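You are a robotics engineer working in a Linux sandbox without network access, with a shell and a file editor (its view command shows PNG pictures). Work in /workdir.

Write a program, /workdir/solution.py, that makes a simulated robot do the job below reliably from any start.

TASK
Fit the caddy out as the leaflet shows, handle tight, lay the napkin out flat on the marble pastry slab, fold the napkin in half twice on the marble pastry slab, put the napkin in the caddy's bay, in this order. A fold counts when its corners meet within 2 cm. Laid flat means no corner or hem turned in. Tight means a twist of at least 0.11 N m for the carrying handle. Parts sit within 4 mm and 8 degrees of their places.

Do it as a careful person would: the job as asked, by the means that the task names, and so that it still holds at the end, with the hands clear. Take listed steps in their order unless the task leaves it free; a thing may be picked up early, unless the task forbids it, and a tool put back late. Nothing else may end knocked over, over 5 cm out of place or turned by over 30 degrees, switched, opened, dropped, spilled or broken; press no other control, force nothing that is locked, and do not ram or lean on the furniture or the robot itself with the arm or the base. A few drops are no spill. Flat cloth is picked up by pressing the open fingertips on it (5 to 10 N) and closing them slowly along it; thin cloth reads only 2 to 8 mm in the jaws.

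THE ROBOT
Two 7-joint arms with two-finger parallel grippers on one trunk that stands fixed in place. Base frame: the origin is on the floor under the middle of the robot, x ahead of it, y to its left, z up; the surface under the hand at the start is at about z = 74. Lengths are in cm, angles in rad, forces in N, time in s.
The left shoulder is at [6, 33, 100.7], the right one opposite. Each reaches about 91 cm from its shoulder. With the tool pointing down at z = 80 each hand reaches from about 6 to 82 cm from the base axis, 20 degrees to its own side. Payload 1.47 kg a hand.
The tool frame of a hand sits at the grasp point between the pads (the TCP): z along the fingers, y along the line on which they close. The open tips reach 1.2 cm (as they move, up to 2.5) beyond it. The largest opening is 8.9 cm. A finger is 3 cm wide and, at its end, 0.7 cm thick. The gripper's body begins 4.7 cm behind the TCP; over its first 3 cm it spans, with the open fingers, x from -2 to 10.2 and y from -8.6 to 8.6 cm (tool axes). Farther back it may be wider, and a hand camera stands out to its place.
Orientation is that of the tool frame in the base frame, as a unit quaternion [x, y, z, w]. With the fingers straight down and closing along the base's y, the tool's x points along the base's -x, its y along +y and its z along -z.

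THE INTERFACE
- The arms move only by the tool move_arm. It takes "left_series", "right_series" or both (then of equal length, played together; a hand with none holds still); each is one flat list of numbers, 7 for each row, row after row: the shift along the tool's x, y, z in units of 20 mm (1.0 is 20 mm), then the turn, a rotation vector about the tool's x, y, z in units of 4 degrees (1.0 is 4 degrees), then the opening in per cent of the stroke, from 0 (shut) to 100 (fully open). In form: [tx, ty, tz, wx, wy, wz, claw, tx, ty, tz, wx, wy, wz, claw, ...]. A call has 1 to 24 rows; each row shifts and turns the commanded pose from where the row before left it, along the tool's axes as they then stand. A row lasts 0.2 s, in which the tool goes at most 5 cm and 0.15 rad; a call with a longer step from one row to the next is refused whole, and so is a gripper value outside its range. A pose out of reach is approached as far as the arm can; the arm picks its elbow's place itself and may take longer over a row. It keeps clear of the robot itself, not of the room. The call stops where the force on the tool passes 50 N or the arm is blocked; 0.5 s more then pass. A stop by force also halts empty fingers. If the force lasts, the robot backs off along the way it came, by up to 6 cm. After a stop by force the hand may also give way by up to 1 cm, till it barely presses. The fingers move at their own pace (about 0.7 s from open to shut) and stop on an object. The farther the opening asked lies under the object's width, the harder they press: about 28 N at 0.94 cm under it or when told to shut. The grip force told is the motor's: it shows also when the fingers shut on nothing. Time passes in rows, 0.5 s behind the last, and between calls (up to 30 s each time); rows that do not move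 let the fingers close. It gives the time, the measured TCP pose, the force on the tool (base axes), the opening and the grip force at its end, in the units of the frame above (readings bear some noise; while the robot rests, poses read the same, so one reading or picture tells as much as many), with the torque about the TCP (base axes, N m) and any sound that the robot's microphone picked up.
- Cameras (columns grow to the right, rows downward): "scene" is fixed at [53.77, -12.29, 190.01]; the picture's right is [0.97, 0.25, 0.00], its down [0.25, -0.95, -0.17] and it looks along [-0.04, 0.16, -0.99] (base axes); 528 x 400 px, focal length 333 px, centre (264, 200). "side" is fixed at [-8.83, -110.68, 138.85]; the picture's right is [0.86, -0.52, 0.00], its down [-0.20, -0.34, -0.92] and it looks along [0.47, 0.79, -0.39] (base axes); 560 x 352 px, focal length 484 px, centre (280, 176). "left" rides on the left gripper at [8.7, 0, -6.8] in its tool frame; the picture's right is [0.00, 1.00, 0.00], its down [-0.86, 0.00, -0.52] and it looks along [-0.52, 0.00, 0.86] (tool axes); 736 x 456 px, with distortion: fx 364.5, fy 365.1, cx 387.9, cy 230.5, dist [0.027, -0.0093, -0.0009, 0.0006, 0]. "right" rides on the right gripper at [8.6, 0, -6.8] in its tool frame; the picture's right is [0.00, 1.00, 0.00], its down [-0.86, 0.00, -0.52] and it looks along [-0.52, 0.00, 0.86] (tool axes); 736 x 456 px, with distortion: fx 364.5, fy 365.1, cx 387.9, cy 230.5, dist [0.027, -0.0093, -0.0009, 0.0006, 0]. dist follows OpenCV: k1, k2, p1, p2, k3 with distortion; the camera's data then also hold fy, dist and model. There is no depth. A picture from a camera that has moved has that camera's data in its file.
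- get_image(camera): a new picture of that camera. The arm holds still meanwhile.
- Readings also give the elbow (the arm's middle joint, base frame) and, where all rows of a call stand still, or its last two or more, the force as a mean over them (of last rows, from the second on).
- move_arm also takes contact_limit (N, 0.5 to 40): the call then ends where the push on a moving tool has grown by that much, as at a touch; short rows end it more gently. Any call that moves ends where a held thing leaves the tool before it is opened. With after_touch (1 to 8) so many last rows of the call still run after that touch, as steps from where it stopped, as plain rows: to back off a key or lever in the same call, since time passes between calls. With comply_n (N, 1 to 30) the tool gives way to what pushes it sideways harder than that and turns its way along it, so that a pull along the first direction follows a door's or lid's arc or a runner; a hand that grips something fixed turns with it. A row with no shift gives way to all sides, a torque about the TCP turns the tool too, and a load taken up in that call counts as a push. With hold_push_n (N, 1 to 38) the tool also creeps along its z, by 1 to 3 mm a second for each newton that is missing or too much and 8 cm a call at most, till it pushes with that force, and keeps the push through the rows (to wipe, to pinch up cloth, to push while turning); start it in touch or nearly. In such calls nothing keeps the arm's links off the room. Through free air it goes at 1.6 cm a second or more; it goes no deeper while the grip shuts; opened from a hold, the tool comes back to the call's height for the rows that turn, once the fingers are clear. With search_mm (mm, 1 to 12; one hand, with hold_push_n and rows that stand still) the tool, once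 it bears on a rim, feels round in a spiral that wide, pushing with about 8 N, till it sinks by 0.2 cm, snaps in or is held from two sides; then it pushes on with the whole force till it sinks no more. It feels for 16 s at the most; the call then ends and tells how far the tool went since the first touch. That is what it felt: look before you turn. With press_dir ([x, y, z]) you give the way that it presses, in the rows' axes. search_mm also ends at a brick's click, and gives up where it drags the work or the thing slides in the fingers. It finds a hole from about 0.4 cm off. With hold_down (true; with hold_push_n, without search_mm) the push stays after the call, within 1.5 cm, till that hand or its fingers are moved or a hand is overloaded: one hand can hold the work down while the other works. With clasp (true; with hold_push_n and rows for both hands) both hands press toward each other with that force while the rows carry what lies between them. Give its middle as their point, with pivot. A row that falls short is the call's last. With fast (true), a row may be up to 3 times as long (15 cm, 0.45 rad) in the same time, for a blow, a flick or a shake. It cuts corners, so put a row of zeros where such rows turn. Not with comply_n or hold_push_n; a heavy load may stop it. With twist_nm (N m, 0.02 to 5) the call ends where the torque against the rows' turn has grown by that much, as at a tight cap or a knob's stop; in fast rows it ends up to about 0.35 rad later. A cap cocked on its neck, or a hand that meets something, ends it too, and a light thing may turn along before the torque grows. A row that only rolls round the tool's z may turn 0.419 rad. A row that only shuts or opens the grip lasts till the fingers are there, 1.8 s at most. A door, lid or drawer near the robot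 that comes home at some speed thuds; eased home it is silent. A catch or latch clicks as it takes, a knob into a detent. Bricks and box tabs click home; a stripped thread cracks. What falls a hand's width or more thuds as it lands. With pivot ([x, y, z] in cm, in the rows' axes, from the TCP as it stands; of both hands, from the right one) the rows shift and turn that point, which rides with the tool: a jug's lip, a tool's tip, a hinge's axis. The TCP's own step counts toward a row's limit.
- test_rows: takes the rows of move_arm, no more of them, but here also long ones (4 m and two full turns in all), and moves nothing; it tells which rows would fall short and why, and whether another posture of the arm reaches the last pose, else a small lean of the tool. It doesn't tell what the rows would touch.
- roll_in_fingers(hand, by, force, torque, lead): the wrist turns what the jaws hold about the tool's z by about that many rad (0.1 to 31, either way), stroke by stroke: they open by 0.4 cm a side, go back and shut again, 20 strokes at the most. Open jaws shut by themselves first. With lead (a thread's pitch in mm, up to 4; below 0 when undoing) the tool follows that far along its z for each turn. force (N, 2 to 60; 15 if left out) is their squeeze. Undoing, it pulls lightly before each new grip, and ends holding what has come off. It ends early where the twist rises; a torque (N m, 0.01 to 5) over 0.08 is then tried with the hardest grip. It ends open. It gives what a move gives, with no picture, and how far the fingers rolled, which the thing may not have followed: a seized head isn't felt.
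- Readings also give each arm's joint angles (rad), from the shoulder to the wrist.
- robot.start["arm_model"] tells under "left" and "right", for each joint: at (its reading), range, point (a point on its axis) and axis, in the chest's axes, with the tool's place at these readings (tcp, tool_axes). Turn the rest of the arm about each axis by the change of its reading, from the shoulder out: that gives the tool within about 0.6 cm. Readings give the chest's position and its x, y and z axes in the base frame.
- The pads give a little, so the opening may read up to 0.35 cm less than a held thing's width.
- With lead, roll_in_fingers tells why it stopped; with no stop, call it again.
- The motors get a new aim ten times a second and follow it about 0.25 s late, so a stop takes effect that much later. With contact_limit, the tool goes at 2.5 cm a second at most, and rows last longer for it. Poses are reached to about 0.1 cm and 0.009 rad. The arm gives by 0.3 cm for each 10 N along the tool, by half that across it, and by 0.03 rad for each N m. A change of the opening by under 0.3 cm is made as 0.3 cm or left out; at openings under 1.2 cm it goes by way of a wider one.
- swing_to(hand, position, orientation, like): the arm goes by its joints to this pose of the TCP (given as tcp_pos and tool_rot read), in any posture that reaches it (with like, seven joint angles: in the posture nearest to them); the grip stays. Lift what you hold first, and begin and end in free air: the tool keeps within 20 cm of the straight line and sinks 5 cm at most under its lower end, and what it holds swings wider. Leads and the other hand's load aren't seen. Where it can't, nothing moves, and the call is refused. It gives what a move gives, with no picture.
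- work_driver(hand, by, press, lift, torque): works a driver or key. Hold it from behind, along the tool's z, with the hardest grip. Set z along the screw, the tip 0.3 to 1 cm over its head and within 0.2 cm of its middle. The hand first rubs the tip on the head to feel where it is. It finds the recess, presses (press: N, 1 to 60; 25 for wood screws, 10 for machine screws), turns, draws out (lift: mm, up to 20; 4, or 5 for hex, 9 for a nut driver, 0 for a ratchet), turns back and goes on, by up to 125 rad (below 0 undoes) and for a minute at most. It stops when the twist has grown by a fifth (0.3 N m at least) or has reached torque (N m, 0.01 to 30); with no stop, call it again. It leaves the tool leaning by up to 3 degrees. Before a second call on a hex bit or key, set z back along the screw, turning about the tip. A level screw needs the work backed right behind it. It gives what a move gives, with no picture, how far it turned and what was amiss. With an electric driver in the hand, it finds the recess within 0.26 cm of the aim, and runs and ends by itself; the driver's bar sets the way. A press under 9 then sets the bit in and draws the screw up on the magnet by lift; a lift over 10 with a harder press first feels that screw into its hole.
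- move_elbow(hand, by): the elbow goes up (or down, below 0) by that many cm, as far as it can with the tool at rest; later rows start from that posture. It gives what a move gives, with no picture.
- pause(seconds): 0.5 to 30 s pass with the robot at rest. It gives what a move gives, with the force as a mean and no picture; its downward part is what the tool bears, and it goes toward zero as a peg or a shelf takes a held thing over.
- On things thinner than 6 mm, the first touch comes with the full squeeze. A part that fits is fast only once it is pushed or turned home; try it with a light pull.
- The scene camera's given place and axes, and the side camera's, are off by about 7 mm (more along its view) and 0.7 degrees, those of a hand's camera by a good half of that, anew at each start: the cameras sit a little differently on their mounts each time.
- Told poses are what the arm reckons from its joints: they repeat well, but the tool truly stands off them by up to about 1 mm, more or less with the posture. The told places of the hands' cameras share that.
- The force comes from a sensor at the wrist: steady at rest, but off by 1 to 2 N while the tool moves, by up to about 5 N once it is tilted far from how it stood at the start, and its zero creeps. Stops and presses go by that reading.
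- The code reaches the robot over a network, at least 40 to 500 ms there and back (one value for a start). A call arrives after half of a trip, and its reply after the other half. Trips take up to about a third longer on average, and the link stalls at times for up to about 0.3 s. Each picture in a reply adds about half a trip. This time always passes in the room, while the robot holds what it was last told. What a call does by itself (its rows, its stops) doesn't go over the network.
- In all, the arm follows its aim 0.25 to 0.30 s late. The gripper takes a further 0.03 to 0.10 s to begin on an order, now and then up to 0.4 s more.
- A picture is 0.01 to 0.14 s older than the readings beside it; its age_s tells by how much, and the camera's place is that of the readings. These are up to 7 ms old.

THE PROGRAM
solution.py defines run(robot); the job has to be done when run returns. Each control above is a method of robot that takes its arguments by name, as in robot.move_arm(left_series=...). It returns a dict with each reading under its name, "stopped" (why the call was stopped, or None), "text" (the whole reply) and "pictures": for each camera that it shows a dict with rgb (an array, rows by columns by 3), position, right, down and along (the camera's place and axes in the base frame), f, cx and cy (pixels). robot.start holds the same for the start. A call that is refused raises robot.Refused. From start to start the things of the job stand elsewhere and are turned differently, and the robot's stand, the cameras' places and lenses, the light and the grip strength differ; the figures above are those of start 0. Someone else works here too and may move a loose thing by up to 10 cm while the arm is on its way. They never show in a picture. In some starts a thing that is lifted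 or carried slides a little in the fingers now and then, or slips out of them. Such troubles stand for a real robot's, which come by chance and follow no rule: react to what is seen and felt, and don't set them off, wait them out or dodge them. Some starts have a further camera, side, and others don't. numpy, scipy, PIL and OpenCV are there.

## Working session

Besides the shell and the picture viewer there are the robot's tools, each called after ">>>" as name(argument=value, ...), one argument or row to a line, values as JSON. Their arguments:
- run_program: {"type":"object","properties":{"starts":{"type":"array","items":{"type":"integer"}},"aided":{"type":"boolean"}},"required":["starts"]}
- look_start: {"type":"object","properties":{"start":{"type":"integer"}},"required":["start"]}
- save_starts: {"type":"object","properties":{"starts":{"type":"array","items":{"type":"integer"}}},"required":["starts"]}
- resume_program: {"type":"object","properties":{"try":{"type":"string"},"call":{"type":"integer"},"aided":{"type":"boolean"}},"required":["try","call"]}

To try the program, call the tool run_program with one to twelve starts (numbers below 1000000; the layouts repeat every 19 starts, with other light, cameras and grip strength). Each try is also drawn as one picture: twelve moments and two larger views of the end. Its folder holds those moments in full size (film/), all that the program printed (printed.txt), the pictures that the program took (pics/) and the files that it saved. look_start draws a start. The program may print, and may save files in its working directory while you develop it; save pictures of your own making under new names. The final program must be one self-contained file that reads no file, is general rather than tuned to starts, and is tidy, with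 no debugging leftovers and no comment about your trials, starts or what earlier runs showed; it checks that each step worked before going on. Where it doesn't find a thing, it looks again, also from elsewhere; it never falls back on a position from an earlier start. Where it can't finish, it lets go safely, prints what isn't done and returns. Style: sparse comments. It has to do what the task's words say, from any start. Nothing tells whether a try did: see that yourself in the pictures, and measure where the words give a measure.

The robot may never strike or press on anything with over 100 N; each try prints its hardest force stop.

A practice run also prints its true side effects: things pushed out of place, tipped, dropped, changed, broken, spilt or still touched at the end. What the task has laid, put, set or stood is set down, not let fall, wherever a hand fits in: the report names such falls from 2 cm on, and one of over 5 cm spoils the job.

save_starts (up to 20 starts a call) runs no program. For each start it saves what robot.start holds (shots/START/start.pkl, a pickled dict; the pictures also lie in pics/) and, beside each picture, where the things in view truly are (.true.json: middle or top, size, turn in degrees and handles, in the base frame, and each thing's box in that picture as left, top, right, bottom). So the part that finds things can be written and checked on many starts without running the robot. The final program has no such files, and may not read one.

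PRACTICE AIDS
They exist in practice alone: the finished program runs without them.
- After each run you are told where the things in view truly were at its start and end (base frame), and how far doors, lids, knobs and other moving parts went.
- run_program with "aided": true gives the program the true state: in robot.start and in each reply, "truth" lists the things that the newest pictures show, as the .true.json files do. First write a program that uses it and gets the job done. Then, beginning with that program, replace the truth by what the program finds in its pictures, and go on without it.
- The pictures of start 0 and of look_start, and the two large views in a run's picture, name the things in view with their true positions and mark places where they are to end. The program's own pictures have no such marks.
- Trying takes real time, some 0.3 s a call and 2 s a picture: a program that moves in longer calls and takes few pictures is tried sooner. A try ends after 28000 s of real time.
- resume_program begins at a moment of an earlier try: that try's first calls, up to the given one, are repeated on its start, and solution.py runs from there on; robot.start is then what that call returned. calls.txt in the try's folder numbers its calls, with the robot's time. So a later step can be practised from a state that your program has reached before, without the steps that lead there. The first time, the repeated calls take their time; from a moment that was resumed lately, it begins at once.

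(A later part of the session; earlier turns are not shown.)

```bash
cd /workdir && sed -n 380,750p src/cloth_do.py
```

```text
            if hand not in goals or hand == "left" and len(goals) == 2:
                self.room.park(hand)
        for hand in sorted(goals, reverse=True):
            self.room.reach(hand, goals[hand][:2], goals[hand][2])

    def press(self, stations, force):
        """Sets the fingertips down at the first station, and takes them through the others while they press."""
        rig, first = self.rig, stations[0]
        with suppress(Slipped):
            rig.move([{hand: (position + 0.3 * UP, axes) for hand, (position, axes, _) in first.items()}], 1.0, contact_limit=4)
        for part in ([first] * 5, stations + stations[-1:] * 2):
            with suppress(Slipped):
                rig.play({hand: rig.rows([station[hand] for station in part]) for hand in first}, hold_push_n=force)

    def rub(self, stations, force):
        self.approach({hand: (position + 3 * UP, axes, grip) for hand, (position, axes, grip) in stations[0].items()})
        self.press(stations, force)

    def grasp(self, hold, station):
        """Feels for the table's side with the lower finger, and shuts the fingers on the cloth's faces."""
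        rig, (hand,), out = self.rig, station, at(ray(hold.frame.angle), 0)
        position, axes, grip = self.opened(hold, station, hold.width)[hand]
        self.approach({hand: (position + 6 * out, axes, grip)})
        rig.go(hand, (position + 0.5 * out,), step=1.5)
        touched = rig.go(hand, (position - (GAP + 0.8) * out,), step=0.2, contact_limit=3)
        side = (rig.pose(hand)[0] - position) @ out + GAP
        log(rig, 'side', touched, side, rig.force(hand))
        self.room.brink = Rect(self.room.brink.world((side, 0)), self.room.brink.angle)
        if abs(side) > 0.6:
            rig.go(hand, (position + 6 * out,), step=1.5)
            raise Halted("the table's side is elsewhere")
        poses = [self.opened(hold, station, width)[hand] for width in np.linspace(hold.width, 0, 8)]
        self.glide([{hand: (position + (side - 0.25 * ramp(i, 7, 2)) * out, axes, grip)}
                    for i, (position, axes, grip) in enumerate(poses[:1] + poses + poses[-1:] * 2)], 2)

    def lift_off(self, hands):
        self.glide([{hand: (self.rig.pose(hand)[0] + 4 * UP,) for hand in hands}], 2)

    def stroke(self, hold, path, stations):
        """Pins the cloth with one finger while the other sweeps outward over it."""
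        self.rub([self.opened(hold, stations[0], width) for width in np.linspace(0, hold.width, int(hold.width / 0.5))], 5)
        self.lift_off(stations[0])

    def slide(self, hold, path, stations):
        self.rub([self.opened(hold, station, hold.width) for station in stations], 4)
        self.lift_off(stations[0])
        self.centre = path[-1][0].centre
        self.barred.clear()

    def holding(self, hold, hands):
        log(self.rig, 'widths', [self.rig.width(h) for h in hands])
        return all(self.rig.width(hand) > 0.06 for hand in hands)

    def glide(self, stations, step):
        """Moves on through the stations, also after a slip or where an arm falls a little short."""
        while stations:
            try:
                return self.rig.move(stations, step)
            except (Slipped, Short) as stop:
                gaps = [max(norm(pose[0] - self.rig.pose(hand)[0]) for hand, pose in station.items()) for station in stations]
                if isinstance(stop, Short) and min(gaps) > 7:
                    raise
                stations = stations[int(np.argmin(gaps)) + isinstance(stop, Short):]

    def let_go(self, way):
        """Opens the fingers a little above the surface and draws them off, so that the edge falls flat."""
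        rig = self.rig
        station = {hand: rig.pose(hand) for hand in HANDS if rig.grip[hand] < 5}
        station = {hand: (at(position, max(position[2], self.floor(position) - TIP * axes[2, 2] + 1.6 * (rig.width(hand) > 0.06))), axes)
                   for hand, (position, axes) in station.items()}
        if station:
            self.glide([station], 2)
            with suppress(Slipped):
                rig.move([{hand: (None, None, LOOSE) for hand in station} | {"rows": 3}])
            self.glide([self.leaving(station, way, 3, 4, LOOSE)], 2)

    def put_down(self):
        """Lowers what is still held until the fingers bear, and lets go."""
        rig = self.rig
        for hand in HANDS:
            position = rig.pose(hand)[0]
            if rig.grip[hand] < 5 and rig.width(hand) > 0.06:
                with suppress(Halted):
                    rig.go(hand, (at(position, self.floor(position) + TIP + 3),), step=0.5, contact_limit=4)
        with suppress(Halted):
            self.let_go(np.zeros(2))

    def tauten(self, hold, stations):
        """Draws the hands apart until the cloth between them is taut; gives the stations for that span."""
        rig, taut = self.rig, False
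        self.glide([narrowed(stations[0], hold.span * (hold.stretch - 1))], 4.5)
        with suppress(Slipped):
            taut = rig.move(stations[:1], 1.0, contact_limit=2.5)
        short = sum(norm(rig.pose(hand)[0] - position) for hand, (position, _) in stations[0].items())
        log(rig, 'TAUT', taut, hold.span, WIDEST - short, [rig.force(hand) for hand in HANDS], [rig.width(hand) for hand in HANDS])
        return [narrowed(station, short + 0.8 * taut) for station in stations]

    def aim(self, hold, frame, stations):
        """Moves the end of a fold's path onto the hem that has come to lie on the slab.

        Sideways it goes only half of the way, since the lower layer is drawn along.
        """
        seam = Rect(frame.world((hold.depth, 0)), frame.angle)
        hem, flaw = trailing_hem([self.rig.look(hand) for hand in HANDS], seam, self.rig.table + 0.1, self.slab)
        self.under, self.doubt = hem.ends, 3 * np.clip(flaw - 0.6, 0, 1)
        log(self.rig, 'SEAM', seam.local(hem.ends), flaw); self.seen_hem(seam)
        angle = np.clip(wrap(bearing(-hem.inward) - seam.angle), -0.12, 0.12)
        found = Rect(seam.world(np.clip(seam.local(hem.ends.mean(0)) * (1, 0.5), -4, 4)), seam.angle + angle)
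        return (Rect(found.world(seam.local(frame.centre)), found.angle),
                [{hand: (at(found.world(seam.local(position)), position[2]), turn(angle * UP) @ axes)
                  for hand, (position, axes) in station.items()} for station in stations])

    def carry(self, hold, path, stations):
        """Pinches the cloth up and takes it along the path."""
        def upto(key):
            return next(i for i, point in enumerate(path, 1) if point[2] > key - 0.01)

        if hold.by_faces:
            self.grasp(hold, stations[0])
        else:
            self.rub([self.opened(hold, stations[0], width) for width in np.linspace(hold.width, 0, int(hold.width / 0.4))], 7)
        hands, step, self.dented = list(stations[0]), 3.0 if hold.by_faces else 4.5, np.inf
        trial, hung, frame = 3 + (hold.kind == "stow"), upto(4 if hold.kind == "stow" else 1), path[-1][0]
        if self.holding(hold, hands):
            self.glide(stations[1:trial], step)
            if self.holding(hold, hands):
                self.glide(stations[trial:hung + (hold.stretch == 1)], step)
                rest = stations[hung + 1:] if hold.stretch == 1 else self.tauten(hold, stations[hung:])
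                if hold.kind != "fold":
                    self.rig.call("pause", seconds=1.0)
                step = {"stow": 2.0, "half": 2.5}.get(hold.kind, step)
                if hold.kind == "half":
                    self.glide(stations[hung + 1:upto(3) + 1], step)
                    frame, rest = self.aim(hold, frame, stations[upto(3):])
                self.glide(rest, step)
                self.holding(hold, hands)
                return self.finish(hold, frame)
            self.glide([{hand: (position + 2.5 * UP, axes) for hand, (position, axes) in station.items()}
                        for station in stations[trial - 2::-1]], step)
        self.let_go(np.zeros(2))

    def finish(self, hold, frame):
        """Lets go at the end of a path, and strokes out the edge that was held."""
        way = hold.sense * ray(frame.angle)
        self.centre = frame.centre - {"half": 4, "fold": 5, "stow": 5, "tip": 20}.get(hold.kind, 14) * way
        carried = [hold.frame.axes @ spine * (hold.sense, 1) @ frame.axes for spine in self.spines]
        self.spines = {"half": [-way], "fold": self.spines + [-way], "stow": carried}.get(hold.kind, [])
        self.held, self.checked = way * (hold.kind == "hem"), False
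        self.barred.clear()
        self.let_go(way)
        self.released(hold, frame)
        if hold.kind in ("hem", "half"):
            self.smooth(frame.centre + hold.depth * way, way, 7.8, 0.3, hold.span)

    def attempt(self, options, paths, action):
        """Does the best of the options; tells whether there was one."""
        t = time.process_time()
        plan = self.choose(options, paths)[1:]
        log_plan(self, plan, options, t)
        if plan:
            try:
                action(*plan)
            except Halted as halt:
                log(self.rig, 'HALT', halt)
                self.barred.append(plan[0])
                self.put_down()
        return bool(plan)

    # -------- the steps

    def spread(self, cloth, options=None):
        if options is None:
            bounds = np.prod(cv2.minAreaRect(cloth.outline.astype(np.float32))[1])
            stuck = 0.88 * bounds < cloth.area < 0.6 * SIDE ** 2 and self.idle % 2 == 0 or self.idle % 4 == 3
            options = [option for option in ways_to_spread(cloth) if not stuck or option[1].kind == "tip"]
        options = [(worth + min(self.idle, 4) * self.chance.normal(), hold) for worth, hold in options]
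        if not self.attempt(options, self.lays, self.carry):
            outs = [ray(angle) for angle in np.arange(0, 2 * np.pi, 0.7)]
            options = [(0, by_tip(cloth.outline[np.argmax(cloth.outline @ out)], out, 1)) for out in outs]
            if not self.attempt(options, self.lays, self.carry):
                self.barred.clear()
                self.shake_off()

    def shake_off(self):
        """Frees the hands of any cloth that has caught on them, over the slab."""
        rig = self.rig
        for hand in HANDS:
            self.room.park(OTHER[hand])
            spot = self.slab.world((0, 12 if hand == "left" else 0))
            heading = rig.outward(hand, spot)
            self.room.reach(hand, rig.in_reach(hand, at(spot, rig.table + 30), tool(heading)), 0)
            rig.go(hand, *[(*rig.in_reach(hand, at(spot, rig.table + height), tool(heading + spin, lean)), 0)
                           for height, spin, lean in ((12, 0, 0.8), (12, 1.5, 0), (12, -1.5, 0), (30, 0, 0))])

    def smooth(self, place, out, bite, beyond, span=0.0):
        """Strokes the cloth out toward a place on its edge, or toward two; tells whether there was room for it."""
        def still(hold):
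            return [(0, [(hold.frame, self.floor(hold.frame.centre), 0)])]

        return (self.attempt(by_stroke(place, out, bite, beyond, span), still, self.stroke)
                or bool(span) and any([self.smooth(place + side * span * across(out), out, bite, beyond) for side in (-0.5, 0.5)]))

    def sliding(self, hold, goal):
        way, spin = goal.centre - hold.frame.centre, wrap(goal.angle - hold.frame.angle)
        return [(Rect(hold.frame.centre + t * way, hold.frame.angle + t * spin), self.floor(goal.centre), t)
                for t in np.linspace(0, 1, math.ceil(max(norm(way) / 0.8, abs(spin) / 0.04)) + 2)[1:]]

    def shift(self, cloth):
        """Slides the open napkin to a better place on the slab, if there is one."""
        def paths(hold):
            return [(merit, path) for merit, goal in self.goals(hold) if len(path := self.sliding(hold, goal)) > 3]

        return self.attempt([(0, whole(Hold("slide", cloth.shape.centre, -edge.inward, 3.5, 7.0, False, 0), SIDE / 2))
                             for edge in edges_of(cloth.shape)[:2]], paths, self.slide)

    def from_brink(self, cloth, length, holds, paths):
        """Slides the folded napkin until it juts out over the brink; when it does, carries it off by its faces."""
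        brink = self.room.brink
        edge = facing(cloth, ray(brink.angle))
        way = unit(sum(np.sign(side.way @ edge.inward) * side.way for side in cloth.edges if abs(side.way @ edge.inward) > 0.7))
        edge = Hem(*(edge.ends.mean(0) + np.outer((1, -1), HALF / 2 * across(way))))
        end = edge.ends.mean(0) + length * edge.inward
        jut, along = brink.local(end)
        log(self.rig, 'jut', jut, edge.inward @ brink.axes[1])
        if abs(jut - JUT) < 0.45 and abs(edge.inward @ brink.axes[1]) < 0.04:
            if self.attempt(holds(edge), lambda hold: paths(hold, edge), self.carry):
                return True
            places = [along + 4, along - 4]
        else:
            places = np.clip(along + np.array([0, 4, -4, 8, -8]), 11 - SLAB[0] / 2, SLAB[0] / 2 - 11)
        for place in places:
            there = Hem(*brink.world([(JUT - length, place + HALF / 2), (JUT - length, place - HALF / 2)]))
            if abs(place) < SLAB[0] / 2 - 10 and self.choose(holds(there), lambda hold: paths(hold, there))[1:]:
                goal = Rect(brink.world((JUT - 6, place)), brink.angle + np.pi / 2)
                hold = Hold("slide", end - 6 * edge.inward, across(edge.inward), 2.0, 4.0, False, 0)
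                return self.attempt([(0, hold)], lambda hold: [(0, self.sliding(hold, goal))], self.slide)
        return False

    def lay_out(self, cloth):
        """One move toward the napkin lying flat on the slab; when it does, the first fold."""
        depths = [depth for depth, _, _ in cloth.dents]
        if cloth.area < 0.83 * SIDE ** 2 or max(depths) > 6:
            return self.spread(cloth)
        dents = sorted((dent for dent in cloth.dents if dent[0] > (1.0 if self.idle < 7 else 1.6)), key=lambda dent: -dent[0])
        dented, before = sum(depth for depth, _, _ in dents), self.dented
        astray = self.slab.margin(cloth.corners).min() < 0.2
        if dents and dented < min(before - 1.0, 7 + 5 * self.held.any()) and not (astray and len(dents) > 1):
            self.dented = dented
            if any([self.smooth(place, out, max(4.8, depth + 1.5), depth) for depth, place, out in dents[:3]]):
                return
        if dents or astray or not self.fold(cloth):
            flip = bool(dents) and before < np.inf and max(depths[::3]) > max(depths) - 0.3
            options = [(worth + min(self.idle, 3) * self.chance.normal(), hold) for worth, hold in ways_to_turn(cloth, flip)]
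            self.attempt(options, self.lays, self.carry) or self.shift(cloth) or self.spread(cloth)

    def fold(self, cloth):
        return self.attempt([(-2 * edge.inward @ self.held, Hold("half", edge.ends.mean(0), -edge.inward, span=edge.length - 2 * INSET))
                             for edge in cloth.edges], self.halvings, self.carry)

    def fold_again(self, cloth):
        def holds(edge):
            return [(0, by_faces("fold", self.room.brink, edge, SIDE, -1, (0.35, 0, -0.25, -0.6)))]

        index = min(self.open_corners(cloth), key=lambda index: self.room.brink.local(cloth.corners[index])[0])
        self.under, self.doubt = [cloth.top_corner(index)[0], cloth.dents[3 * index][1]], 0.0
        return self.from_brink(cloth, SIDE, holds, lambda hold, edge: self.arc(hold, edge, 0.8))

    def stow(self, cloth):
        def holds(edge):
            return [(4 * tilt, by_faces("stow", self.room.brink, edge, HALF, sense, (0.55, 0, 0, 0, sense * tilt / 2, sense * tilt)))
                    for tilt in (0.5, 0.25, 0, -0.2) for sense in (1, -1)]

        self.under = []
        if self.juts(cloth):
            self.room.park("right")
            self.fitter.find_caddy()
        return self.from_brink(cloth, HALF, holds, lambda hold, edge: self.into_bay(hold))

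    def tuck_in(self, cloth):
        """Slides the packet to the middle of the bay."""
        holds = [Hold("slide", cloth.shape.centre, edge.inward, 2.0, 4.0, False, 0) for edge in cloth.edges[:2]]
        spin = wrap(4 * (self.bay.angle - cloth.shape.angle)) / 4
        return self.attempt([(0, hold) for hold in holds],
                            lambda hold: [(0, self.sliding(hold, Rect(self.bay.centre, hold.frame.angle + spin)))], self.slide)

    def unfold(self, cloth):
        """Opens a fold that came out badly, if it can by the top layer's hem."""
        options = None
        if len(self.spines) == 1:
            edge = facing(cloth, self.spines[0])
            tops = sorted((cloth.top_corner(index) for index in self.open_corners(cloth)), key=lambda top: top[0] @ edge.way)
            hem = Hem(*(end + (np.clip((top - end) @ edge.inward, 0, 4) + 2.5 * (match < 0.75)) * edge.inward
                        for end, (top, match) in zip(edge.ends, tops)))
            options = [(30 + 3 * sense, by_hem(hem, sense, 4.5, bite=6.2, pinned=False, tilt=0)) for sense in (1, -1)]
        self.spines, self.undone = [], self.undone + 1
        self.spread(cloth, options)

    def juts(self, cloth):
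        return self.room.brink.local(cloth.outline)[:, 0].max() > 0

    def misfit(self, cloth):
        """How far the outline is from that of a napkin folded as often as this one was."""
        long = [len(self.spines) == 1 and abs(edge.way @ self.spines[0]) < 0.7 for edge in cloth.edges]
        gaps = abs(np.array([edge.length for edge in cloth.edges]) - np.where(long, SIDE, HALF))
        return max(gaps.max(), max(dent[0] for dent in cloth.dents[::3]) - 0.3) - 2.5 * self.juts(cloth)

    def open_corners(self, cloth):
        """The corners of the outline at which the napkin's own corners lie."""
        return np.argsort(cloth.corners @ sum(self.spines))[:3 - len(self.spines)]

    def gap(self, cloth, index):
        """How far apart the layers' corners lie there, from the top one, the outline and what was seen beneath."""
        top, match = cloth.top_corner(index)
        corners = [top, cloth.dents[3 * index][1]] + [point for point in self.under if norm(point - top) < 9]
        gap = max(norm(a - b) for a, b in itertools.combinations(corners, 2)) + 6 * max(0.85 - match, 0) + self.doubt
        self.seen_gap(cloth, index, gap, corners, match)
        return gap

    def mend(self, cloth):
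        """Strokes out or undoes a fold whose corners do not meet; tells whether it had to."""
        gaps = {} if self.checked or self.juts(cloth) else {index: self.gap(cloth, index) for index in self.open_corners(cloth)}
        fair, limit = MEETING[len(self.spines) - 1]
        worst, before = max(gaps.values(), default=0), self.dented
        self.dented = min(worst, before)
        if fair < worst < min(before - 0.3, 4) and any([self.smooth(*cloth.dents[3 * index][1:], 6.0, -0.2)
                                                        for index, gap in gaps.items() if gap > fair]):
            return True
        self.checked = worst < limit + 0.1 * self.undone
        if not self.checked:
            self.unfold(cloth)
        return not self.spines

    def advance(self, cloth):
        """Makes the next move; tells whether the napkin lies folded in the bay instead."""
        on_caddy = self.caddy.margin(cloth.outline).max() > 0
        while self.spines and (self.misfit(cloth) > 4 or on_caddy and (len(self.spines) == 1 or self.bay.margin(cloth.centre) < 3)):
            self.spines.pop()
        progress = cloth.area + 2 * SIDE ** 2 * len(self.spines)
        self.idle = 0 if progress > self.widest + 30 or progress < self.widest - 400 else self.idle + 1
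        self.widest = max(self.widest, progress) if self.idle else progress
        log(self.rig, 'STAGE', len(self.spines), self.idle, self.spines and self.misfit(cloth))
        if not self.spines:
            self.lay_out(cloth)
        elif self.idle > 12 or self.misfit(cloth) > 2.5:
            self.unfold(cloth)
        elif on_caddy and self.bay.margin(cloth.corners).min() < -0.5:
            self.tuck_in(cloth) or self.unfold(cloth)
        elif not self.mend(cloth):
            if on_caddy:
                return True
            (self.fold_again if len(self.spines) == 1 else self.stow)(cloth) or self.unfold(cloth)
        return False

    def do(self):
        for _ in range(MOVES):
            try:
                if self.advance(self.look()):
                    return
            except Halted:
                self.put_down()
        raise Failed("the napkin is not " + ("laid flat and folded", "folded a second time", "in the bay")[len(self.spines)])


MOVES, HALF = 70, 16.3
MEETING = (1.4, 2.1), (1.9, 2.4)
```

```bash
cd /workdir && cat src/cloth_see.py; cat src/dbg.py src/dbgc.py src/exp7.py; tail -12 src/exp11.py
```

```text
# ---------------------------------------------------------------- seeing the napkin

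SIDE = 33.0
PITCH = SIDE / 8
STRIPE = 0.75
CHECK = PITCH - STRIPE


def disc(radius):
    size = 2 * int(round(radius)) + 1
    return cv2.getStructuringElement(cv2.MORPH_ELLIPSE, (size, size))


def largest(mask):
    labels, _ = ndimage.label(mask)
    return ndimage.binary_fill_holes(labels == 1 + np.argmax(np.bincount(labels.ravel())[1:]))


def straight(points, hem, picked):
    """The line (normal, offset) through most of the picked points, which lie about along a hem."""
    along, inward = ((points - hem.ends.mean(0)) @ way for way in (hem.way, hem.inward))
    line = np.array([0, np.median(inward[picked]) if picked.sum() > 10 else 0])
    for _ in range(8 * (picked.sum() > 10)):
        line = np.polyfit(along, inward, 1, w=picked / np.hypot(1, (inward - np.polyval(line, along)) / 0.25))
    normal = hem.inward - line[0] * hem.way
    return np.array([*normal, normal @ hem.ends.mean(0) + line[1]])


def crossing(*lines):
    return np.linalg.lstsq(np.array(lines)[:, :2], np.array(lines)[:, 2], rcond=None)[0]


class Hem:
    """A straight stretch of the napkin's own edge, with the cloth on its left."""

    def __init__(self, start, end):
        self.ends, self.length, self.way = np.array([start, end]), norm(end - start), unit(end - start)
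        self.inward = across(self.way)
        self.checks, self.corner = [], [0.0, 0.0]


def edges_of(shape):
    corners = shape.corners()
    return [Hem(start, end) for start, end in zip(corners, np.roll(corners, -1, 0))]


class Cloth:
    """The napkin as pictures from above show it: outline, whole checks and hems."""

    def __init__(self, views, centre, z, slab):
        self.grid = grid = Grid(centre, 42, 0.125, z)
        self.rgb, self.seen = np.zeros(grid.shape + (3,), np.uint8), np.zeros(grid.shape, bool)
        for view in views:
            seen = view.sees(grid.points)
            self.rgb[seen], self.seen = view.sample(view.rgb, grid.points)[seen], self.seen | seen
        self.tone = greenness(self.rgb)
        sure = self.seen & (self.tone > 0.25)
        if sure.sum() * grid.step ** 2 < 30:
            raise Failed("the napkin is not in view")
        green = (self.seen & (self.tone > 0.33 * np.median(self.tone[sure]))).astype(np.uint8)
        green = cv2.morphologyEx(green, cv2.MORPH_OPEN, disc(1))
        self.mask = self._with_border(largest(cv2.morphologyEx(green, cv2.MORPH_CLOSE, disc(1.1 / grid.step))), slab)
        self.green = (green > 0) & self.mask
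        self.area = self.mask.sum() * grid.step ** 2
        self.centre = grid.xy[self.mask].mean(0)
        self.cut = grid.xy[ndimage.binary_dilation(self.mask, iterations=8) & ~self.seen]
        contour = max(cv2.findContours(self.mask.astype(np.uint8), cv2.RETR_EXTERNAL,
                                       cv2.CHAIN_APPROX_NONE)[0], key=len)
        self.outline = grid.place(contour[:, 0, ::-1])
        if cv2.contourArea(self.outline.astype(np.float32), oriented=True) < 0:
            self.outline = self.outline[::-1]
        self.checks = self._whole_checks()
        self.hems = self._hems()

    def _with_border(self, mask, slab):
        """Adds the pale stripes along the edge, which are yellower than marble and greener than wood."""
        logs = np.log(cv2.GaussianBlur(self.rgb.astype(np.float32), (0, 0), 1.0) + 4)
        away, on_slab, pale = ndimage.distance_transform_edt(~mask) * self.grid.step, slab.margin(self.grid.xy), mask.copy()
        for ground, tint, rise in ((on_slab > 0.5, logs[..., 1] - logs[..., 2], 0.065), (on_slab < -0.5, self.tone, 0.15)):
            ring = (ground & self.seen & (away > 1.3) & (away < 3)).astype(np.float32)
            weight = cv2.GaussianBlur(ring, (0, 0), 12)
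            beside = cv2.GaussianBlur(tint * ring, (0, 0), 12) / (weight + 1e-6)
            pale |= ground & self.seen & (away < 1.1) & (weight > 0.01) & (tint > beside + rise)
        return largest(mask | cv2.morphologyEx(pale.astype(np.uint8), cv2.MORPH_OPEN, disc(2)))

    @cached_property
    def shape(self):
        """The rectangle that fits the outline best."""
        centre, size, angle = cv2.minAreaRect(self.outline.astype(np.float32))
        rect = Rect(centre, math.radians(angle), size)
        for _ in range(3):
            local = rect.local(self.outline)
            axis = np.argmin(rect.size / 2 - abs(local), 1)
            sides = [local[(axis == i) & (sign * local[:, i] > 0)] for i in (0, 1) for sign in (-1, 1)]
            if min(map(len, sides)) < 10:
                break
            spread = np.concatenate([(side - side.mean(0)) @ (1, 1j) * (1j if i < 2 else 1) for i, side in enumerate(sides)])
            low, high = np.reshape([np.median(side[:, i // 2]) for i, side in enumerate(sides)], (2, 2)).T
            rect = Rect(rect.world((low + high) / 2), rect.angle + np.angle((spread ** 2).sum()) / 2, high - low)
        return rect

    @cached_property
    def corners(self):
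        """Where the straight lines along the outline's four sides cross."""
        lines = [straight(self.outline, edge, (abs((self.outline - edge.ends.mean(0)) @ edge.way) < edge.length / 2 - 1.5)
                          & ((self.outline - edge.ends[0]) @ edge.inward < 4)) for edge in edges_of(self.shape)]
        return np.array([crossing(lines[index - 1], line) for index, line in enumerate(lines)])

    @cached_property
    def edges(self):
        return [Hem(start, end) for start, end in zip(self.corners, np.roll(self.corners, -1, 0))]

    @cached_property
    def dents(self):
        """Where the outline falls short of a whole napkin's, as (depth, place on the outline, way out)."""
        dents = []
        for index, edge in enumerate(self.edges):
            before, after = self.edges[index - 1], self.edges[index - 3]
            out = -unit(edge.inward + before.inward)
            near = self.outline[np.argmin(np.linalg.norm(self.outline - edge.ends[0], axis=1))]
            gap = norm(near - edge.ends[0])
            dents.append((gap, near, out if gap < 1.5 else unit(out + unit(edge.ends[0] - near))))
            along, inward = ((self.outline - edge.ends[0]) @ way for way in (edge.way, edge.inward))
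            for share in (0.27, 0.73):
                notch = inward * ((inward < 8) & (abs(along - share * edge.length) < 0.23 * edge.length)
                                  & (np.minimum(along, edge.length - along) > 2 + 1.5 * inward))
                short = SIDE - before.length - share * (after.length - before.length)
                place = self.outline[np.argmax(notch)] if notch.max() > short else edge.ends[0] + share * edge.length * edge.way
                dents.append((max(notch.max(), short), place, -edge.inward))
        return dents

    def covers(self, xy):
        return self.grid.read(self.mask, xy) > 0.5

    def top_corner(self, index):
        """The top layer's corner near that of the outline, found by its checks, and how well these match."""
        step, ways = self.grid.step, np.array([self.edges[index].way, -self.edges[index - 1].way])
        span, reach = np.arange(0, 2 * PITCH, step), np.arange(-1.4, 3.4 + 2 * PITCH, step)
        checks = cv2.GaussianBlur(np.outer(*[span % PITCH < CHECK] * 2).astype(np.float32), (0, 0), 1.5)
        matches = []
        for spins in itertools.product(np.linspace(-0.15, 0.15, 7), repeat=2):
            axes = np.array([ray(bearing(way) + spin) for way, spin in zip(ways, spins)])
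            patch = self.grid.read(self.green, self.corners[index] + lattice(reach, reach) @ axes).reshape(len(reach), -1)
            match = cv2.matchTemplate(cv2.GaussianBlur(patch, (0, 0), 1.5), checks, cv2.TM_CCOEFF_NORMED)
            merit = match - 0.045 * step * np.indices(match.shape).sum(0)
            cell = np.unravel_index(np.argmax(merit), merit.shape)
            matches.append((merit[cell], match[cell], self.corners[index] + reach[list(cell)] @ axes, axes))
        _, match, corner, axes = max(matches, key=lambda found: found[0])
        beyond = lattice((-0.5, -0.35), np.linspace(0.4, 3, 8))
        striped = [self.grid.read(self.mask & ~self.green, corner + strip @ axes).mean() > 0.6 for strip in (beyond, beyond[:, ::-1])]
        whole = self.grid.read(self.green, corner + lattice(*[np.linspace(0.4, 3, 8)] * 2) @ axes).mean()
        return corner - STRIPE * np.array(striped) @ axes, match * whole

    def _whole_checks(self):
        checks = []
        labels, _ = ndimage.label(self.green)
        for index, box in enumerate(ndimage.find_objects(labels), 1):
            xy = self.grid.xy[box][labels[box] == index]
            area = len(xy) * self.grid.step ** 2
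            if not 0.72 * CHECK ** 2 < area < 1.3 * CHECK ** 2:
                continue
            centre = xy.mean(0)
            angle = (np.angle(np.sum(((xy - centre) @ [1, 1j]) ** 4)) + np.pi) / 4
            local = (xy - centre) @ np.array([ray(angle), across(ray(angle))]).T
            sides = np.ptp(local, axis=0)
            if area > 0.86 * sides.prod() and np.all(abs(sides - CHECK) < 0.65):
                checks.append((centre, angle))
        return checks

    def _hems(self):
        hems = []
        probe = np.array([(out, side) for out in (1.5, 2.2, 2.9) for side in (-1.1, 0, 1.1)])
        for (centre, angle), quarter in itertools.product(self.checks, range(4)):
            out = ray(angle + quarter * np.pi / 2)
            edge = centre + out * CHECK / 2
            beyond = edge + probe @ np.array([out, across(out)])
            if self.covers(beyond).any() or self.grid.read(self.seen, beyond).min() < 0.5:
                continue
            found = Hem(*self._follow(self.outline[np.argmin(np.linalg.norm(self.outline - edge, axis=1))], across(out)))
            if abs(found.way @ out) > 0.13 or not -0.5 < (edge - found.ends[0]) @ found.inward < STRIPE + 0.5:
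                continue
            for hem in hems:
                if np.linalg.norm(hem.ends - found.ends, axis=1).max() < 2.5:
                    break
            else:
                hems.append(hem := found)
            hem.checks.append(centre)
        for hem, other, end in itertools.product(hems, hems, (0, 1)):
            if abs(other.way @ hem.way) < 0.25 and norm(other.ends[1 - end] - hem.ends[end]) < 2.6:
                reach = (other.ends[0] - hem.ends[0]) @ other.inward / (hem.way @ other.inward)
                gap = np.linalg.norm(self.outline - hem.ends[0] - reach * hem.way, axis=1).min()
                hem.corner[end] = 1.0 if gap < 0.55 else 0.5
        return [hem for hem in hems if len(hem.checks) > 1 or any(hem.corner)]

    def tips(self):
        """Jutting points of the outline as (likeness to a true corner, place, way out), best first."""
        steps = np.linalg.norm(np.diff(self.outline, axis=0, append=self.outline[:1]), axis=1)
        run = np.cumsum(steps) - steps

        def outline_at(offset):
            return np.stack([np.interp(run + offset, run, xy, period=steps.sum()) for xy in self.outline.T], -1)

        arms = [(outline_at(5.0 * side) - outline_at(0.5 * side)) @ [1, 1j] for side in (-1, 1)]
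        bend = np.angle(-arms[1] / arms[0])
        slope = np.gradient(cv2.GaussianBlur(self.tone, (0, 0), 1.0))
        slope = (slope[0] + 1j * slope[1]) * ndimage.binary_erosion(self.mask, iterations=6)
        weave = slope ** 4 / (abs(slope) ** 2 + 1e-9)
        tips = []
        for i in np.flatnonzero((bend > 0.6) & (bend == ndimage.maximum_filter1d(bend, 41, mode="wrap"))):
            out = np.angle(-sum(arm[i] / abs(arm[i]) for arm in arms))
            near = np.linalg.norm(self.grid.xy - self.outline[i], axis=-1) < 8.0
            grain = weave[near].sum() / (abs(weave[near]).sum() + 1e-9)
            square = np.mean([np.real(grain * np.conj(arm[i] / abs(arm[i])) ** 4) for arm in arms])
            tips.append((square - 0.6 * abs(bend[i] - np.pi / 2), self.outline[i], ray(out)))
        return sorted(tips, key=lambda tip: -tip[0])

    def _follow(self, point, way):
        """The ends of the straight run of the outline through a point."""
        count = len(self.outline)
        middle = int(np.argmin(np.linalg.norm(self.outline - point, axis=1)))
        ring = np.roll(self.outline, count // 2 - middle, axis=0)
        for tolerance in (0.7, 0.9, 1.0):
            off = np.flatnonzero(abs((ring - point) @ across(way)) > tolerance)
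            first = off[off < count // 2].max(initial=-1) + 1
            run = ring[first:off[off > count // 2].min(initial=count)]
            along = (run - point) @ way
            core = run[(along > along.min() + 0.8) & (along < along.max() - 0.8)]
            if len(core) > 20:
                point, fitted = core.mean(0), np.linalg.svd(core - core.mean(0), full_matrices=False)[2][0]
                way = fitted * np.sign(fitted @ way)
        along, off = (run - point) @ way, (run - point) @ across(way)
        ends = []
        for limit, sign in ((along.min(), 1), (along.max(), -1)):
            near = abs(along - limit - 2.0 * sign) < 1.0
            ends.append(point + limit * way + (np.median(off[near]) if near.any() else 0) * across(way))
        return ends


def trailing_hem(views, seam, z, slab):
    """The hem that lies along the seam's y axis while the rest hangs, and how far it is from lying flat."""
    points = [np.zeros((0, 2))]
    for view in views:
        with suppress(Failed):
            cloth = Cloth([view], seam.centre, z, slab)
            points.append(cloth.outline[cloth.grid.read(ndimage.binary_erosion(cloth.seen, iterations=8), cloth.outline) > 0.5])
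    points = np.concatenate(points)
    ahead, aside = seam.local(points).T
    right, front, left, _ = edges_of(Rect(seam.world((-SIDE / 2, 0)), seam.angle, (SIDE, SIDE)))
    ends = []
    for sign, side in ((-1, right), (1, left)):
        line = straight(points, front, (ahead > -5) & (abs(sign * aside - 10.5) < 4))
        ends.append(crossing(line, straight(points, side, (sign * aside > 11) & (abs(points @ line[:2] - line[2] - 3.5) < 2.5))))
    hem, middle = Hem(*ends), points[(ahead > -5) & (abs(aside) < 12)]
    if len(middle) < 50:
        return front, np.inf
    return hem, max(np.percentile(abs((middle - ends[0]) @ hem.inward), 85), abs(hem.length - SIDE),
                    *(np.linalg.norm(points - end, axis=1).min() for end in ends))
import pickle, time, traceback
T0 = time.time(); LOG = open('log.txt', 'w')
def fmt(x):
    if isinstance(x, (np.ndarray, float, np.floating)): return np.round(x, 2).tolist()
    if isinstance(x, (tuple, list)): return [fmt(y) for y in x]
    if isinstance(x, dict): return {k: fmt(y) for k, y in x.items() if k not in ('box', 'size', 'name')}
    return x
def log(rig, *a):
    print('[%.0f/%.0f]' % (rig.state['time_s'], time.time() - T0), *[fmt(x) for x in a], file=LOG, flush=True)
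TRUTH = {}
NPIC = [0]
def err(name, place):
    o = TRUTH.get({'handle': 'carrying handle', 'lid': 'mustard pot lid'}.get(name, name))
    return o and (place.along(SHAPES[name].height / 2) - o['centre'], o['tilt'])
def picture(self, camera):
    reply = self.robot.get_image(camera=camera)
    picture = reply["pictures"][camera]
    for o in reply.get('truth') or []: TRUTH[o['name']] = o
    args = (camera, self.pose(camera), self.width(camera)) if camera in HANDS else ()
    NPIC[0] += 1
    pic = dict(picture); pic['rgb'] = cv2.imencode('.png', np.asarray(pic['rgb']))[1]
    pickle.dump(dict(picture=pic, args=args, mount=self.mount.get(camera), white=self.white.get(camera), table=self.table, truth=reply.get('truth'), time=self.state['time_s']), open('view_%03d_%s.pkl' % (NPIC[0], camera), 'wb'))
    return picture
Rig.picture = picture
_call = Rig.call
def call(self, name, **kw):
    try: return _call(self, name, **kw)
    finally:
        for line in self.state['text'].split('\n'):
            if 'out of reach' in line or 'sound' in line or 'clear of' in line or ('stop' in line and 'as was asked' not in line and 'so far' not in line): log(self, '  !', line[:200], *[np.round(self.state[h + '_joint angles'], 1) for h in HANDS if 'reach' in line])
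Rig.call = call
def _hinit(self, *a):
    Exception.__init__(self, *a); print('   HALTED', str(a)[:150], file=LOG, flush=True)
Halted.__init__ = _hinit
_look = Napkin.look
def look(self):
    cloth = _look(self); n = TRUTH.get('napkin')
    extra = ()
    if n:
        q = np.array(n['own_corners']); d = sorted(norm(a - b) for a, b in itertools.combinations(q, 2))
        extra = 'open', n['lies_open'], 'top', n.get('top_z'), 'gaps', np.round(d, 1), 'z', np.round(q[:, 2] - 74, 1)
        if self.spines:
            w = self.spines[-1]; extra += 'local', np.round(Rect(q.mean(0), bearing(w)).local(q), 1)
    log(self.rig, 'LOOK', NPIC[0], *extra, 'area', cloth.area / SIDE ** 2, 'size', cloth.shape.size, 'edges', [e.length for e in cloth.edges], 'dents', np.round([d[0] for d in cloth.dents][::3 if self.spines else 1], 1), 'cut', len(cloth.cut), 'hems', [(round(h.length), sum(h.corner)) for h in cloth.hems])
    return cloth
Napkin.look = look
def log_plan(self, plan, options, t):
    if not plan: return log(self.rig, 'NO PLAN', [(round(w), h.kind) for w, h in options])
    hold, path, st = plan
    log(self.rig, 'LAY', hold.kind, hold.frame.centre, round(np.degrees(hold.frame.angle)), 2 * hold.points[0, 1], 'sense', hold.sense, list(st[0]), 'to', path[-1][0].centre - self.slab.centre, round(np.degrees(wrap(path[-1][0].angle + np.pi * (hold.sense < 0)))),
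        'lean', [norm(split(r)[0]) for _, r in st[0].values()], [norm(split(r)[0]) for _, r in st[-1].values()], 'best', max((round(w), h.kind) for w, h in options), 'tag', hold.tag, 'q1', [round(self.rig.state[h + '_joint angles'][0], 1) for h in HANDS], 'cpu', time.process_time() - t, 'tests', TESTS[:]); TESTS.clear()
TESTS = []
_possible = Rig.possible
def possible(self, stations):
    ok = _possible(self, stations); TESTS.append(ok and 1 or LAST[0]); return ok
Rig.possible = possible
LAST = ['']
def spy(robot):
    inner = robot.test_rows
    def test_rows(**k):
        try: r = inner(**k)
        except robot.Refused as e:
            print('test refused', e, file=LOG, flush=True); raise
        LAST[0] = r['text'].replace(' hand would fall short:', '').replace('the arm would meet', '')[:50]; return r
    robot.test_rows = test_rows
def setup(robot):
    rig = Rig(robot); room = Room(rig)
    for o in robot.start.get('truth', []): TRUTH[o['name']] = o
    slab, views = survey(rig, room)
    fitter = Fitter(rig, room, slab, views)
    for name, shape in SHAPES.items():
        fitter.seated.add(name); fitter.note(name, fitter.seat(name))
        o = TRUTH.get({'handle': 'carrying handle', 'lid': 'mustard pot lid'}.get(name, name))
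        if o: room.add('loose ' + name, Rect(o['centre'], 0), o['centre'][2] + shape.height / 2, shape.radius)
    return rig, room, slab, fitter

def run(robot):
    try:
        try: spy(robot)
        except Exception: pass
        rig, room, slab, fitter = setup(robot)
        Napkin(rig, room, slab, fitter).do()
    except Exception:
        print(traceback.format_exc(), file=LOG, flush=True)
def advance(self, cloth):
    if self.rig.state['time_s'] > CAP + 150 * len(self.spines): raise Failed('time cap')
    return _advance(self, cloth)
Napkin.advance = advance
_run = run
def run(robot):
    for o in robot.start.get('truth', []): TRUTH[o['name']] = o
    try: spy(robot)
    except Exception: pass
    try: _run(robot)
    except Exception: print(traceback.format_exc(), file=LOG, flush=True); print('CRASH')
    print('real', round(time.time() - T0))
```

```bash
cd /workdir && cut -c1-420 runs/062_start66/log.txt | head -70; cat runs/062_start66/printed.txt | tail -5; ls runs/062_start66 runs/062_start66/film | head -80
```

```text
[51/69] survey [44.44, -24.36] -0.0 73.98 leaf [[69.68, 9.25], 1.53] 0.550000011920929 {'left': [0.12, -0.18, -0.46, 0.0, 0.0, 0.0], 'right': [-0.06, 0.07, -0.44, 0.01, -0.0, 0.0]} {'left': [214.4499969482422, 209.67999267578125, 206.8300018310547], 'right': [200.17999267578125, 193.72999572753906, 189.16000366210938], 'scene': [219.7100067138672, 201.39999389648438, 191.4199981689453]}
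[51/69] caddy [0.75, 0.97] [[35.19, 9.41], 0.11] {'centre': [35.1, 9.3, 75.9], 'yaw': 0.0, 'tilt': 0, 'foot_top_z': [75.0, 76.8]}
[56/75] LOOK 10 open 0.27 top 80.8 gaps [10.1, 14.0, 17.5, 18.3, 19.2, 23.5] z [0.1, 0.1, 0.1, 0.1] area 0.26 size [21.11, 13.36] edges [23.7, 15.16, 18.42, 10.96] dents [0.6, 20.9, 19.0, 0.9, 10.7, 13.2, 0.8, 19.0, 20.9, 0.6, 13.2, 10.7] cut 0 hems []
[56/75] STAGE 0 0 []
[56/82] LAY tip [73.81, -29.92] -34 0.0 sense 1 ['right'] to [16.24, -16.3] -45 lean [0.01] [0.0] best [6, 'chord'] tag [6.5, 4.6, False, 0.0] q1 [-0.1, 0.6] cpu 4.24 tests [1]
[74/114] widths [0.2]
[76/123] widths [0.2]
[87/158] widths [0.2]
[96/173] LOOK 11 open 0.55 top 78.0 gaps [11.7, 15.9, 21.5, 21.9, 27.9, 33.8] z [0.1, 1.4, 0.1, 0.1] area 0.55 size [23.69, 26.6] edges [27.06, 25.44, 23.72, 27.89] dents [5.8, 5.8, 6.9, 1.4, 6.8, 8.4, 1.7, 6.9, 5.8, 2.1, 8.4, 6.8] cut 0 hems [[18, 0.0], [13, 0.0], [19, 0.0]]
[96/173] STAGE 0 0 []
[96/183] LAY chord [40.23, -25.03] -176 12.04 sense 1 ['right', 'left'] to [-3.53, -17.2] -90 lean [0.36, 0.12] [0.0, 0.29] best [10, 'part'] tag [4.6, 4.6, False, 0.0] q1 [-0.1, 0.5] cpu 5.96 tests [1, 1, 1]
[126/237] widths [0.48, 0.68]
[128/246] widths [0.2, 0.24]
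[135/275]   ! stopped in row 3 (left hand): the arm was blocked (hand on the other arm); the commanded pose is now the measured one
   HALTED ('stopped in row 3 (left hand): the arm was blocked (hand on the other arm); the commanded pose is now the measured one',)
[135/275] HALT stopped in row 3 (left hand): the arm was blocked (hand on the other arm); the commanded pose is now the measured one
[176/406] LOOK 13 open 0.26 top 81.7 gaps [3.8, 9.6, 13.3, 16.3, 22.9, 25.8] z [0.5, 0.6, 0.1, 0.3] area 0.26 size [9.81, 28.45] edges [9.32, 27.1, 9.76, 28.18] dents [0.6, 5.1, 5.6, 2.3, 23.6, 23.4, 1.0, 5.6, 5.1, 0.1, 23.4, 23.6] cut 0 hems [[24, 0.0], [8, 0.5], [8, 0.5]]
[176/406] STAGE 0 1 []
[176/424] LAY tip [46.84, -11.54] -89 0.0 sense -1 ['right'] to [27.05, 8.23] 15 lean [0.0] [0.24] best [13, 'part'] tag [6.5, 4.6, False, 0.0] q1 [0.1, 2.0] cpu 9.42 tests [1]
[199/467] widths [0.16]
[201/475] widths [0.16]
[211/520] widths [0.16]
[221/541] LOOK 14 open 0.34 top 78.3 gaps [7.4, 11.1, 14.0, 15.6, 19.9, 29.4] z [0.1, 0.4, 0.1, 0.6] area 0.35 size [11.55, 33.84] edges [7.19, 30.37, 17.68, 35.95] dents [0.1, 0.0, 1.1, 0.7, 23.0, 18.2, 1.8, 1.1, 2.3, 6.1, 18.2, 23.0] cut 0 hems [[11, 0.0]]
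[221/541] STAGE 0 2 []
[221/544] LAY tip [43.69, -19.43] -172 0.0 sense -1 ['right'] to [16.24, -16.3] -45 lean [0.0] [0.0] best [5, 'tip'] tag [6.5, 4.6, False, 0.0] q1 [0.1, 1.5] cpu 1.33 tests [1]
[236/580] widths [0.0]
[246/603] LOOK 15 open 0.34 top 78.2 gaps [8.8, 11.5, 13.7, 15.9, 20.2, 29.3] z [0.1, 0.2, 0.1, 0.6] area 0.34 size [11.63, 32.56] edges [7.48, 29.63, 16.88, 34.72] dents [0.2, 0.0, 2.0, 0.8, 23.0, 18.7, 1.4, 2.0, 2.0, 5.4, 18.7, 23.0] cut 0 hems [[11, 0.0]]
[246/603] STAGE 0 3 []
[246/607] LAY tip [71.71, -20.18] -5 0.0 sense 1 ['right'] to [27.03, -5.31] -15 lean [0.12] [0.0] best [7, 'tip'] tag [6.5, 4.6, False, 0.0] q1 [0.1, 1.6] cpu 0.47 tests [1, 1, 1]
[265/660] widths [0.48]
[267/670] widths [0.28]
[277/723] widths [0.28]
[287/746] LOOK 16 open 0.36 top 78.2 gaps [12.2, 13.0, 16.3, 17.1, 19.8, 30.9] z [0.2, 0.9, 0.1, 1.6] area 0.36 size [12.21, 32.61] edges [11.36, 33.8, 12.65, 31.33] dents [2.8, 1.0, 0.3, 0.7, 21.3, 20.7, 2.4, 0.6, 1.0, 2.8, 20.7, 21.3] cut 0 hems [[12, 0.0], [11, 0.0]]
[287/746] STAGE 0 4 []
[287/748] LAY chord [50.9, -24.84] -130 16.75 sense 1 ['right', 'left'] to [-3.53, -17.2] -90 lean [0.12, 0.12] [0.0, 0.29] best [18, 'chord'] tag [4.6, 4.6, False, 0.0] q1 [0.1, 1.4] cpu 0.42 tests [1]
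[311/820] widths [0.52, 0.4]
[313/832] widths [0.2, 0.2]
[319/860] TAUT True 16.75 19.48 [[1.7, -0.3, -0.2], [-1.5, -0.3, -0.3]] [0.2, 0.2]
[326/888] widths [0.2, 0.2]
[341/917] LOOK 17 open 0.34 top 78.3 gaps [11.5, 14.9, 21.3, 25.1, 26.5, 41.4] z [0.1, 0.1, 0.1, 0.3] area 0.32 size [35.19, 11.2] edges [24.69, 11.79, 36.88, 13.36] dents [3.6, 20.1, 20.8, 0.5, 5.0, 0.5, 0.6, 20.8, 20.1, 4.3, 1.3, 5.0] cut 0 hems []
[341/917] STAGE 0 5 []
[341/920] LAY tip [34.55, -40.26] 135 0.0 sense -1 ['right'] to [16.24, -16.3] -45 lean [0.0] [0.0] best [6, 'chord'] tag [6.5, 4.6, False, 0.0] q1 [-0.1, 1.1] cpu 2.11 tests [1]
[361/972] widths [0.6]
[362/981] widths [0.2]
[372/1029] widths [0.2]
[382/1048] LOOK 18 open 0.35 top 77.1 gaps [4.2, 14.5, 15.8, 23.8, 25.0, 37.5] z [0.1, 1.1, 1.5, 0.1] area 0.35 size [12.03, 34.24] edges [8.36, 25.12, 18.45, 38.77] dents [0.1, 0.0, 4.2, 2.7, 21.9, 17.3, 0.3, 4.2, 0.3, 2.1, 17.3, 21.9] cut 0 hems [[4, 1.0], [17, 1.0]]
[382/1048] STAGE 0 6 []
[382/1056] LAY chord [55.09, -30.35] 29 22.67 sense -1 ['left', 'right'] to [-19.2, -0.47] 180 lean [0.12, 0.12] [0.0, 0.12] best [17, 'part'] tag [4.6, 4.6, False, 0.0] q1 [-0.1, 0.9] cpu 3.79 tests [1, 1, 1, 1]
[410/1131] widths [0.56, 0.32]
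[412/1138] widths [0.48, 0.2]
[418/1169] TAUT True 22.67 26.21 [[0.0, -1.4, -0.2], [0.1, 0.6, -0.2]] [0.32, 0.2]
[424/1203] widths [0.28, 0.2]
[445/1255] LOOK 20 open 0.35 top 78.4 gaps [6.8, 8.6, 15.0, 24.1, 30.7, 38.0] z [2.5, 0.1, 0.9, 0.1] area 0.34 size [35.17, 12.14] edges [25.45, 14.79, 34.87, 17.11] dents [3.1, 16.5, 17.6, 1.4, 5.0, 0.7, 0.3, 17.6, 16.5, 0.6, 0.7, 5.0] cut 0 hems [[14, 1.0], [13, 0.0], [4, 1.0]]
[445/1255] STAGE 0 7 []
[445/1259] LAY tip [25.85, -10.54] 143 0.0 sense 1 ['left'] to [-18.3, -15.24] -135 lean [0.12] [0.16] best [4, 'tip'] tag [6.5, 4.6, False, 0.0] q1 [-0.2, 0.8] cpu 1.9 tests [1]
[469/1319] widths [0.4]
[471/1329] widths [0.24]
[481/1380] widths [0.2]
[496/1400] LOOK 21 open 0.37 top 78.3 gaps [4.2, 7.8, 19.3, 22.5, 22.6, 26.5] z [1.1, 0.1, 0.1, 0.8] area 0.38 size [30.29, 13.84] edges [30.46, 15.49, 30.61, 12.72] dents [2.0, 19.5, 18.3, 2.3, 2.5, 2.4, 3.5, 18.3, 19.5, 1.6, 2.4, 2.5] cut 0 hems []
[496/1400] STAGE 0 8 []
[496/1467] LAY tip [48.3, -23.53] 58 0.0 sense 1 ['right'] to [16.24, -16.3] -45 lean [0.01] [0.0] best [12, 'chord'] tag [6.5, 4.6, False, 0.0] q1 [0.3, 0.5] cpu 7.73 tests ['left row 11, 12, 13 (row 11:  the other arm; short', 'left row 12, 13 (row 12:  the other arm; short by ', 'left row 12, 13 (row 12:  the other arm; short by ', 'left row 12, 13 (row 12:  the other arm; short by ', 'left row 12, 13 (row 12:  th
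[520/1500] widths [0.08]
[522/1508] widths [0.08]
[525/1525]   ! stopped in row 15 (right hand): the held thing left the tool; the commanded pose is now the measured one
   HALTED ('stopped in row 15 (right hand): the held thing left the tool; the commanded pose is now the measured one',)
[533/1535] widths [0.0]
[546/1551] LOOK 23 open 0.21 top 81.9 gaps [5.2, 8.6, 8.8, 11.9, 16.2, 19.6] z [1.3, 0.1, 0.1, 0.3] area 0.2 size [14.41, 16.79] edges [15.29, 19.8, 14.35, 9.86] dents [0.4, 20.5, 15.9, 1.0, 18.0, 18.4, 0.6, 15.9, 20.5, 1.9, 18.4, 18.0] cut 0 hems []
[546/1551] STAGE 0 9 []
[546/1555] LAY tip [32.63, -15.02] -122 0.0 sense -1 ['right'] to [16.24, -16.3] -45 lean [0.0] [0.0] best [8, 'chord'] tag [6.5, 4.6, False, 0.0] q1 [0.3, 1.0] cpu 1.68 tests [1, 1]
[565/1613] widths [0.28]
runs/062_start66:
calls.txt
film
film.png
log.txt
pics
printed.txt
solution.py
view_001_left.pkl
view_002_right.pkl
view_003_scene.pkl
view_004_left.pkl
view_005_right.pkl
view_006_left.pkl
view_007_left.pkl
view_008_right.pkl
view_009_right.pkl
view_010_right.pkl
view_011_right.pkl
view_012_right.pkl
view_013_right.pkl
view_014_right.pkl
view_015_right.pkl
view_016_right.pkl
view_017_right.pkl
view_018_right.pkl
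view_019_right.pkl
view_020_right.pkl
view_021_right.pkl
view_022_right.pkl
view_023_right.pkl
view_024_right.pkl
view_025_right.pkl
view_026_right.pkl

runs/062_start66/film:
00_0s.png
01_23s.png
02_56s.png
03_87s.png
04_116s.png
05_156s.png
06_212s.png
07_267s.png
08_330s.png
09_415s.png
10_553s.png
11_652s.png
```

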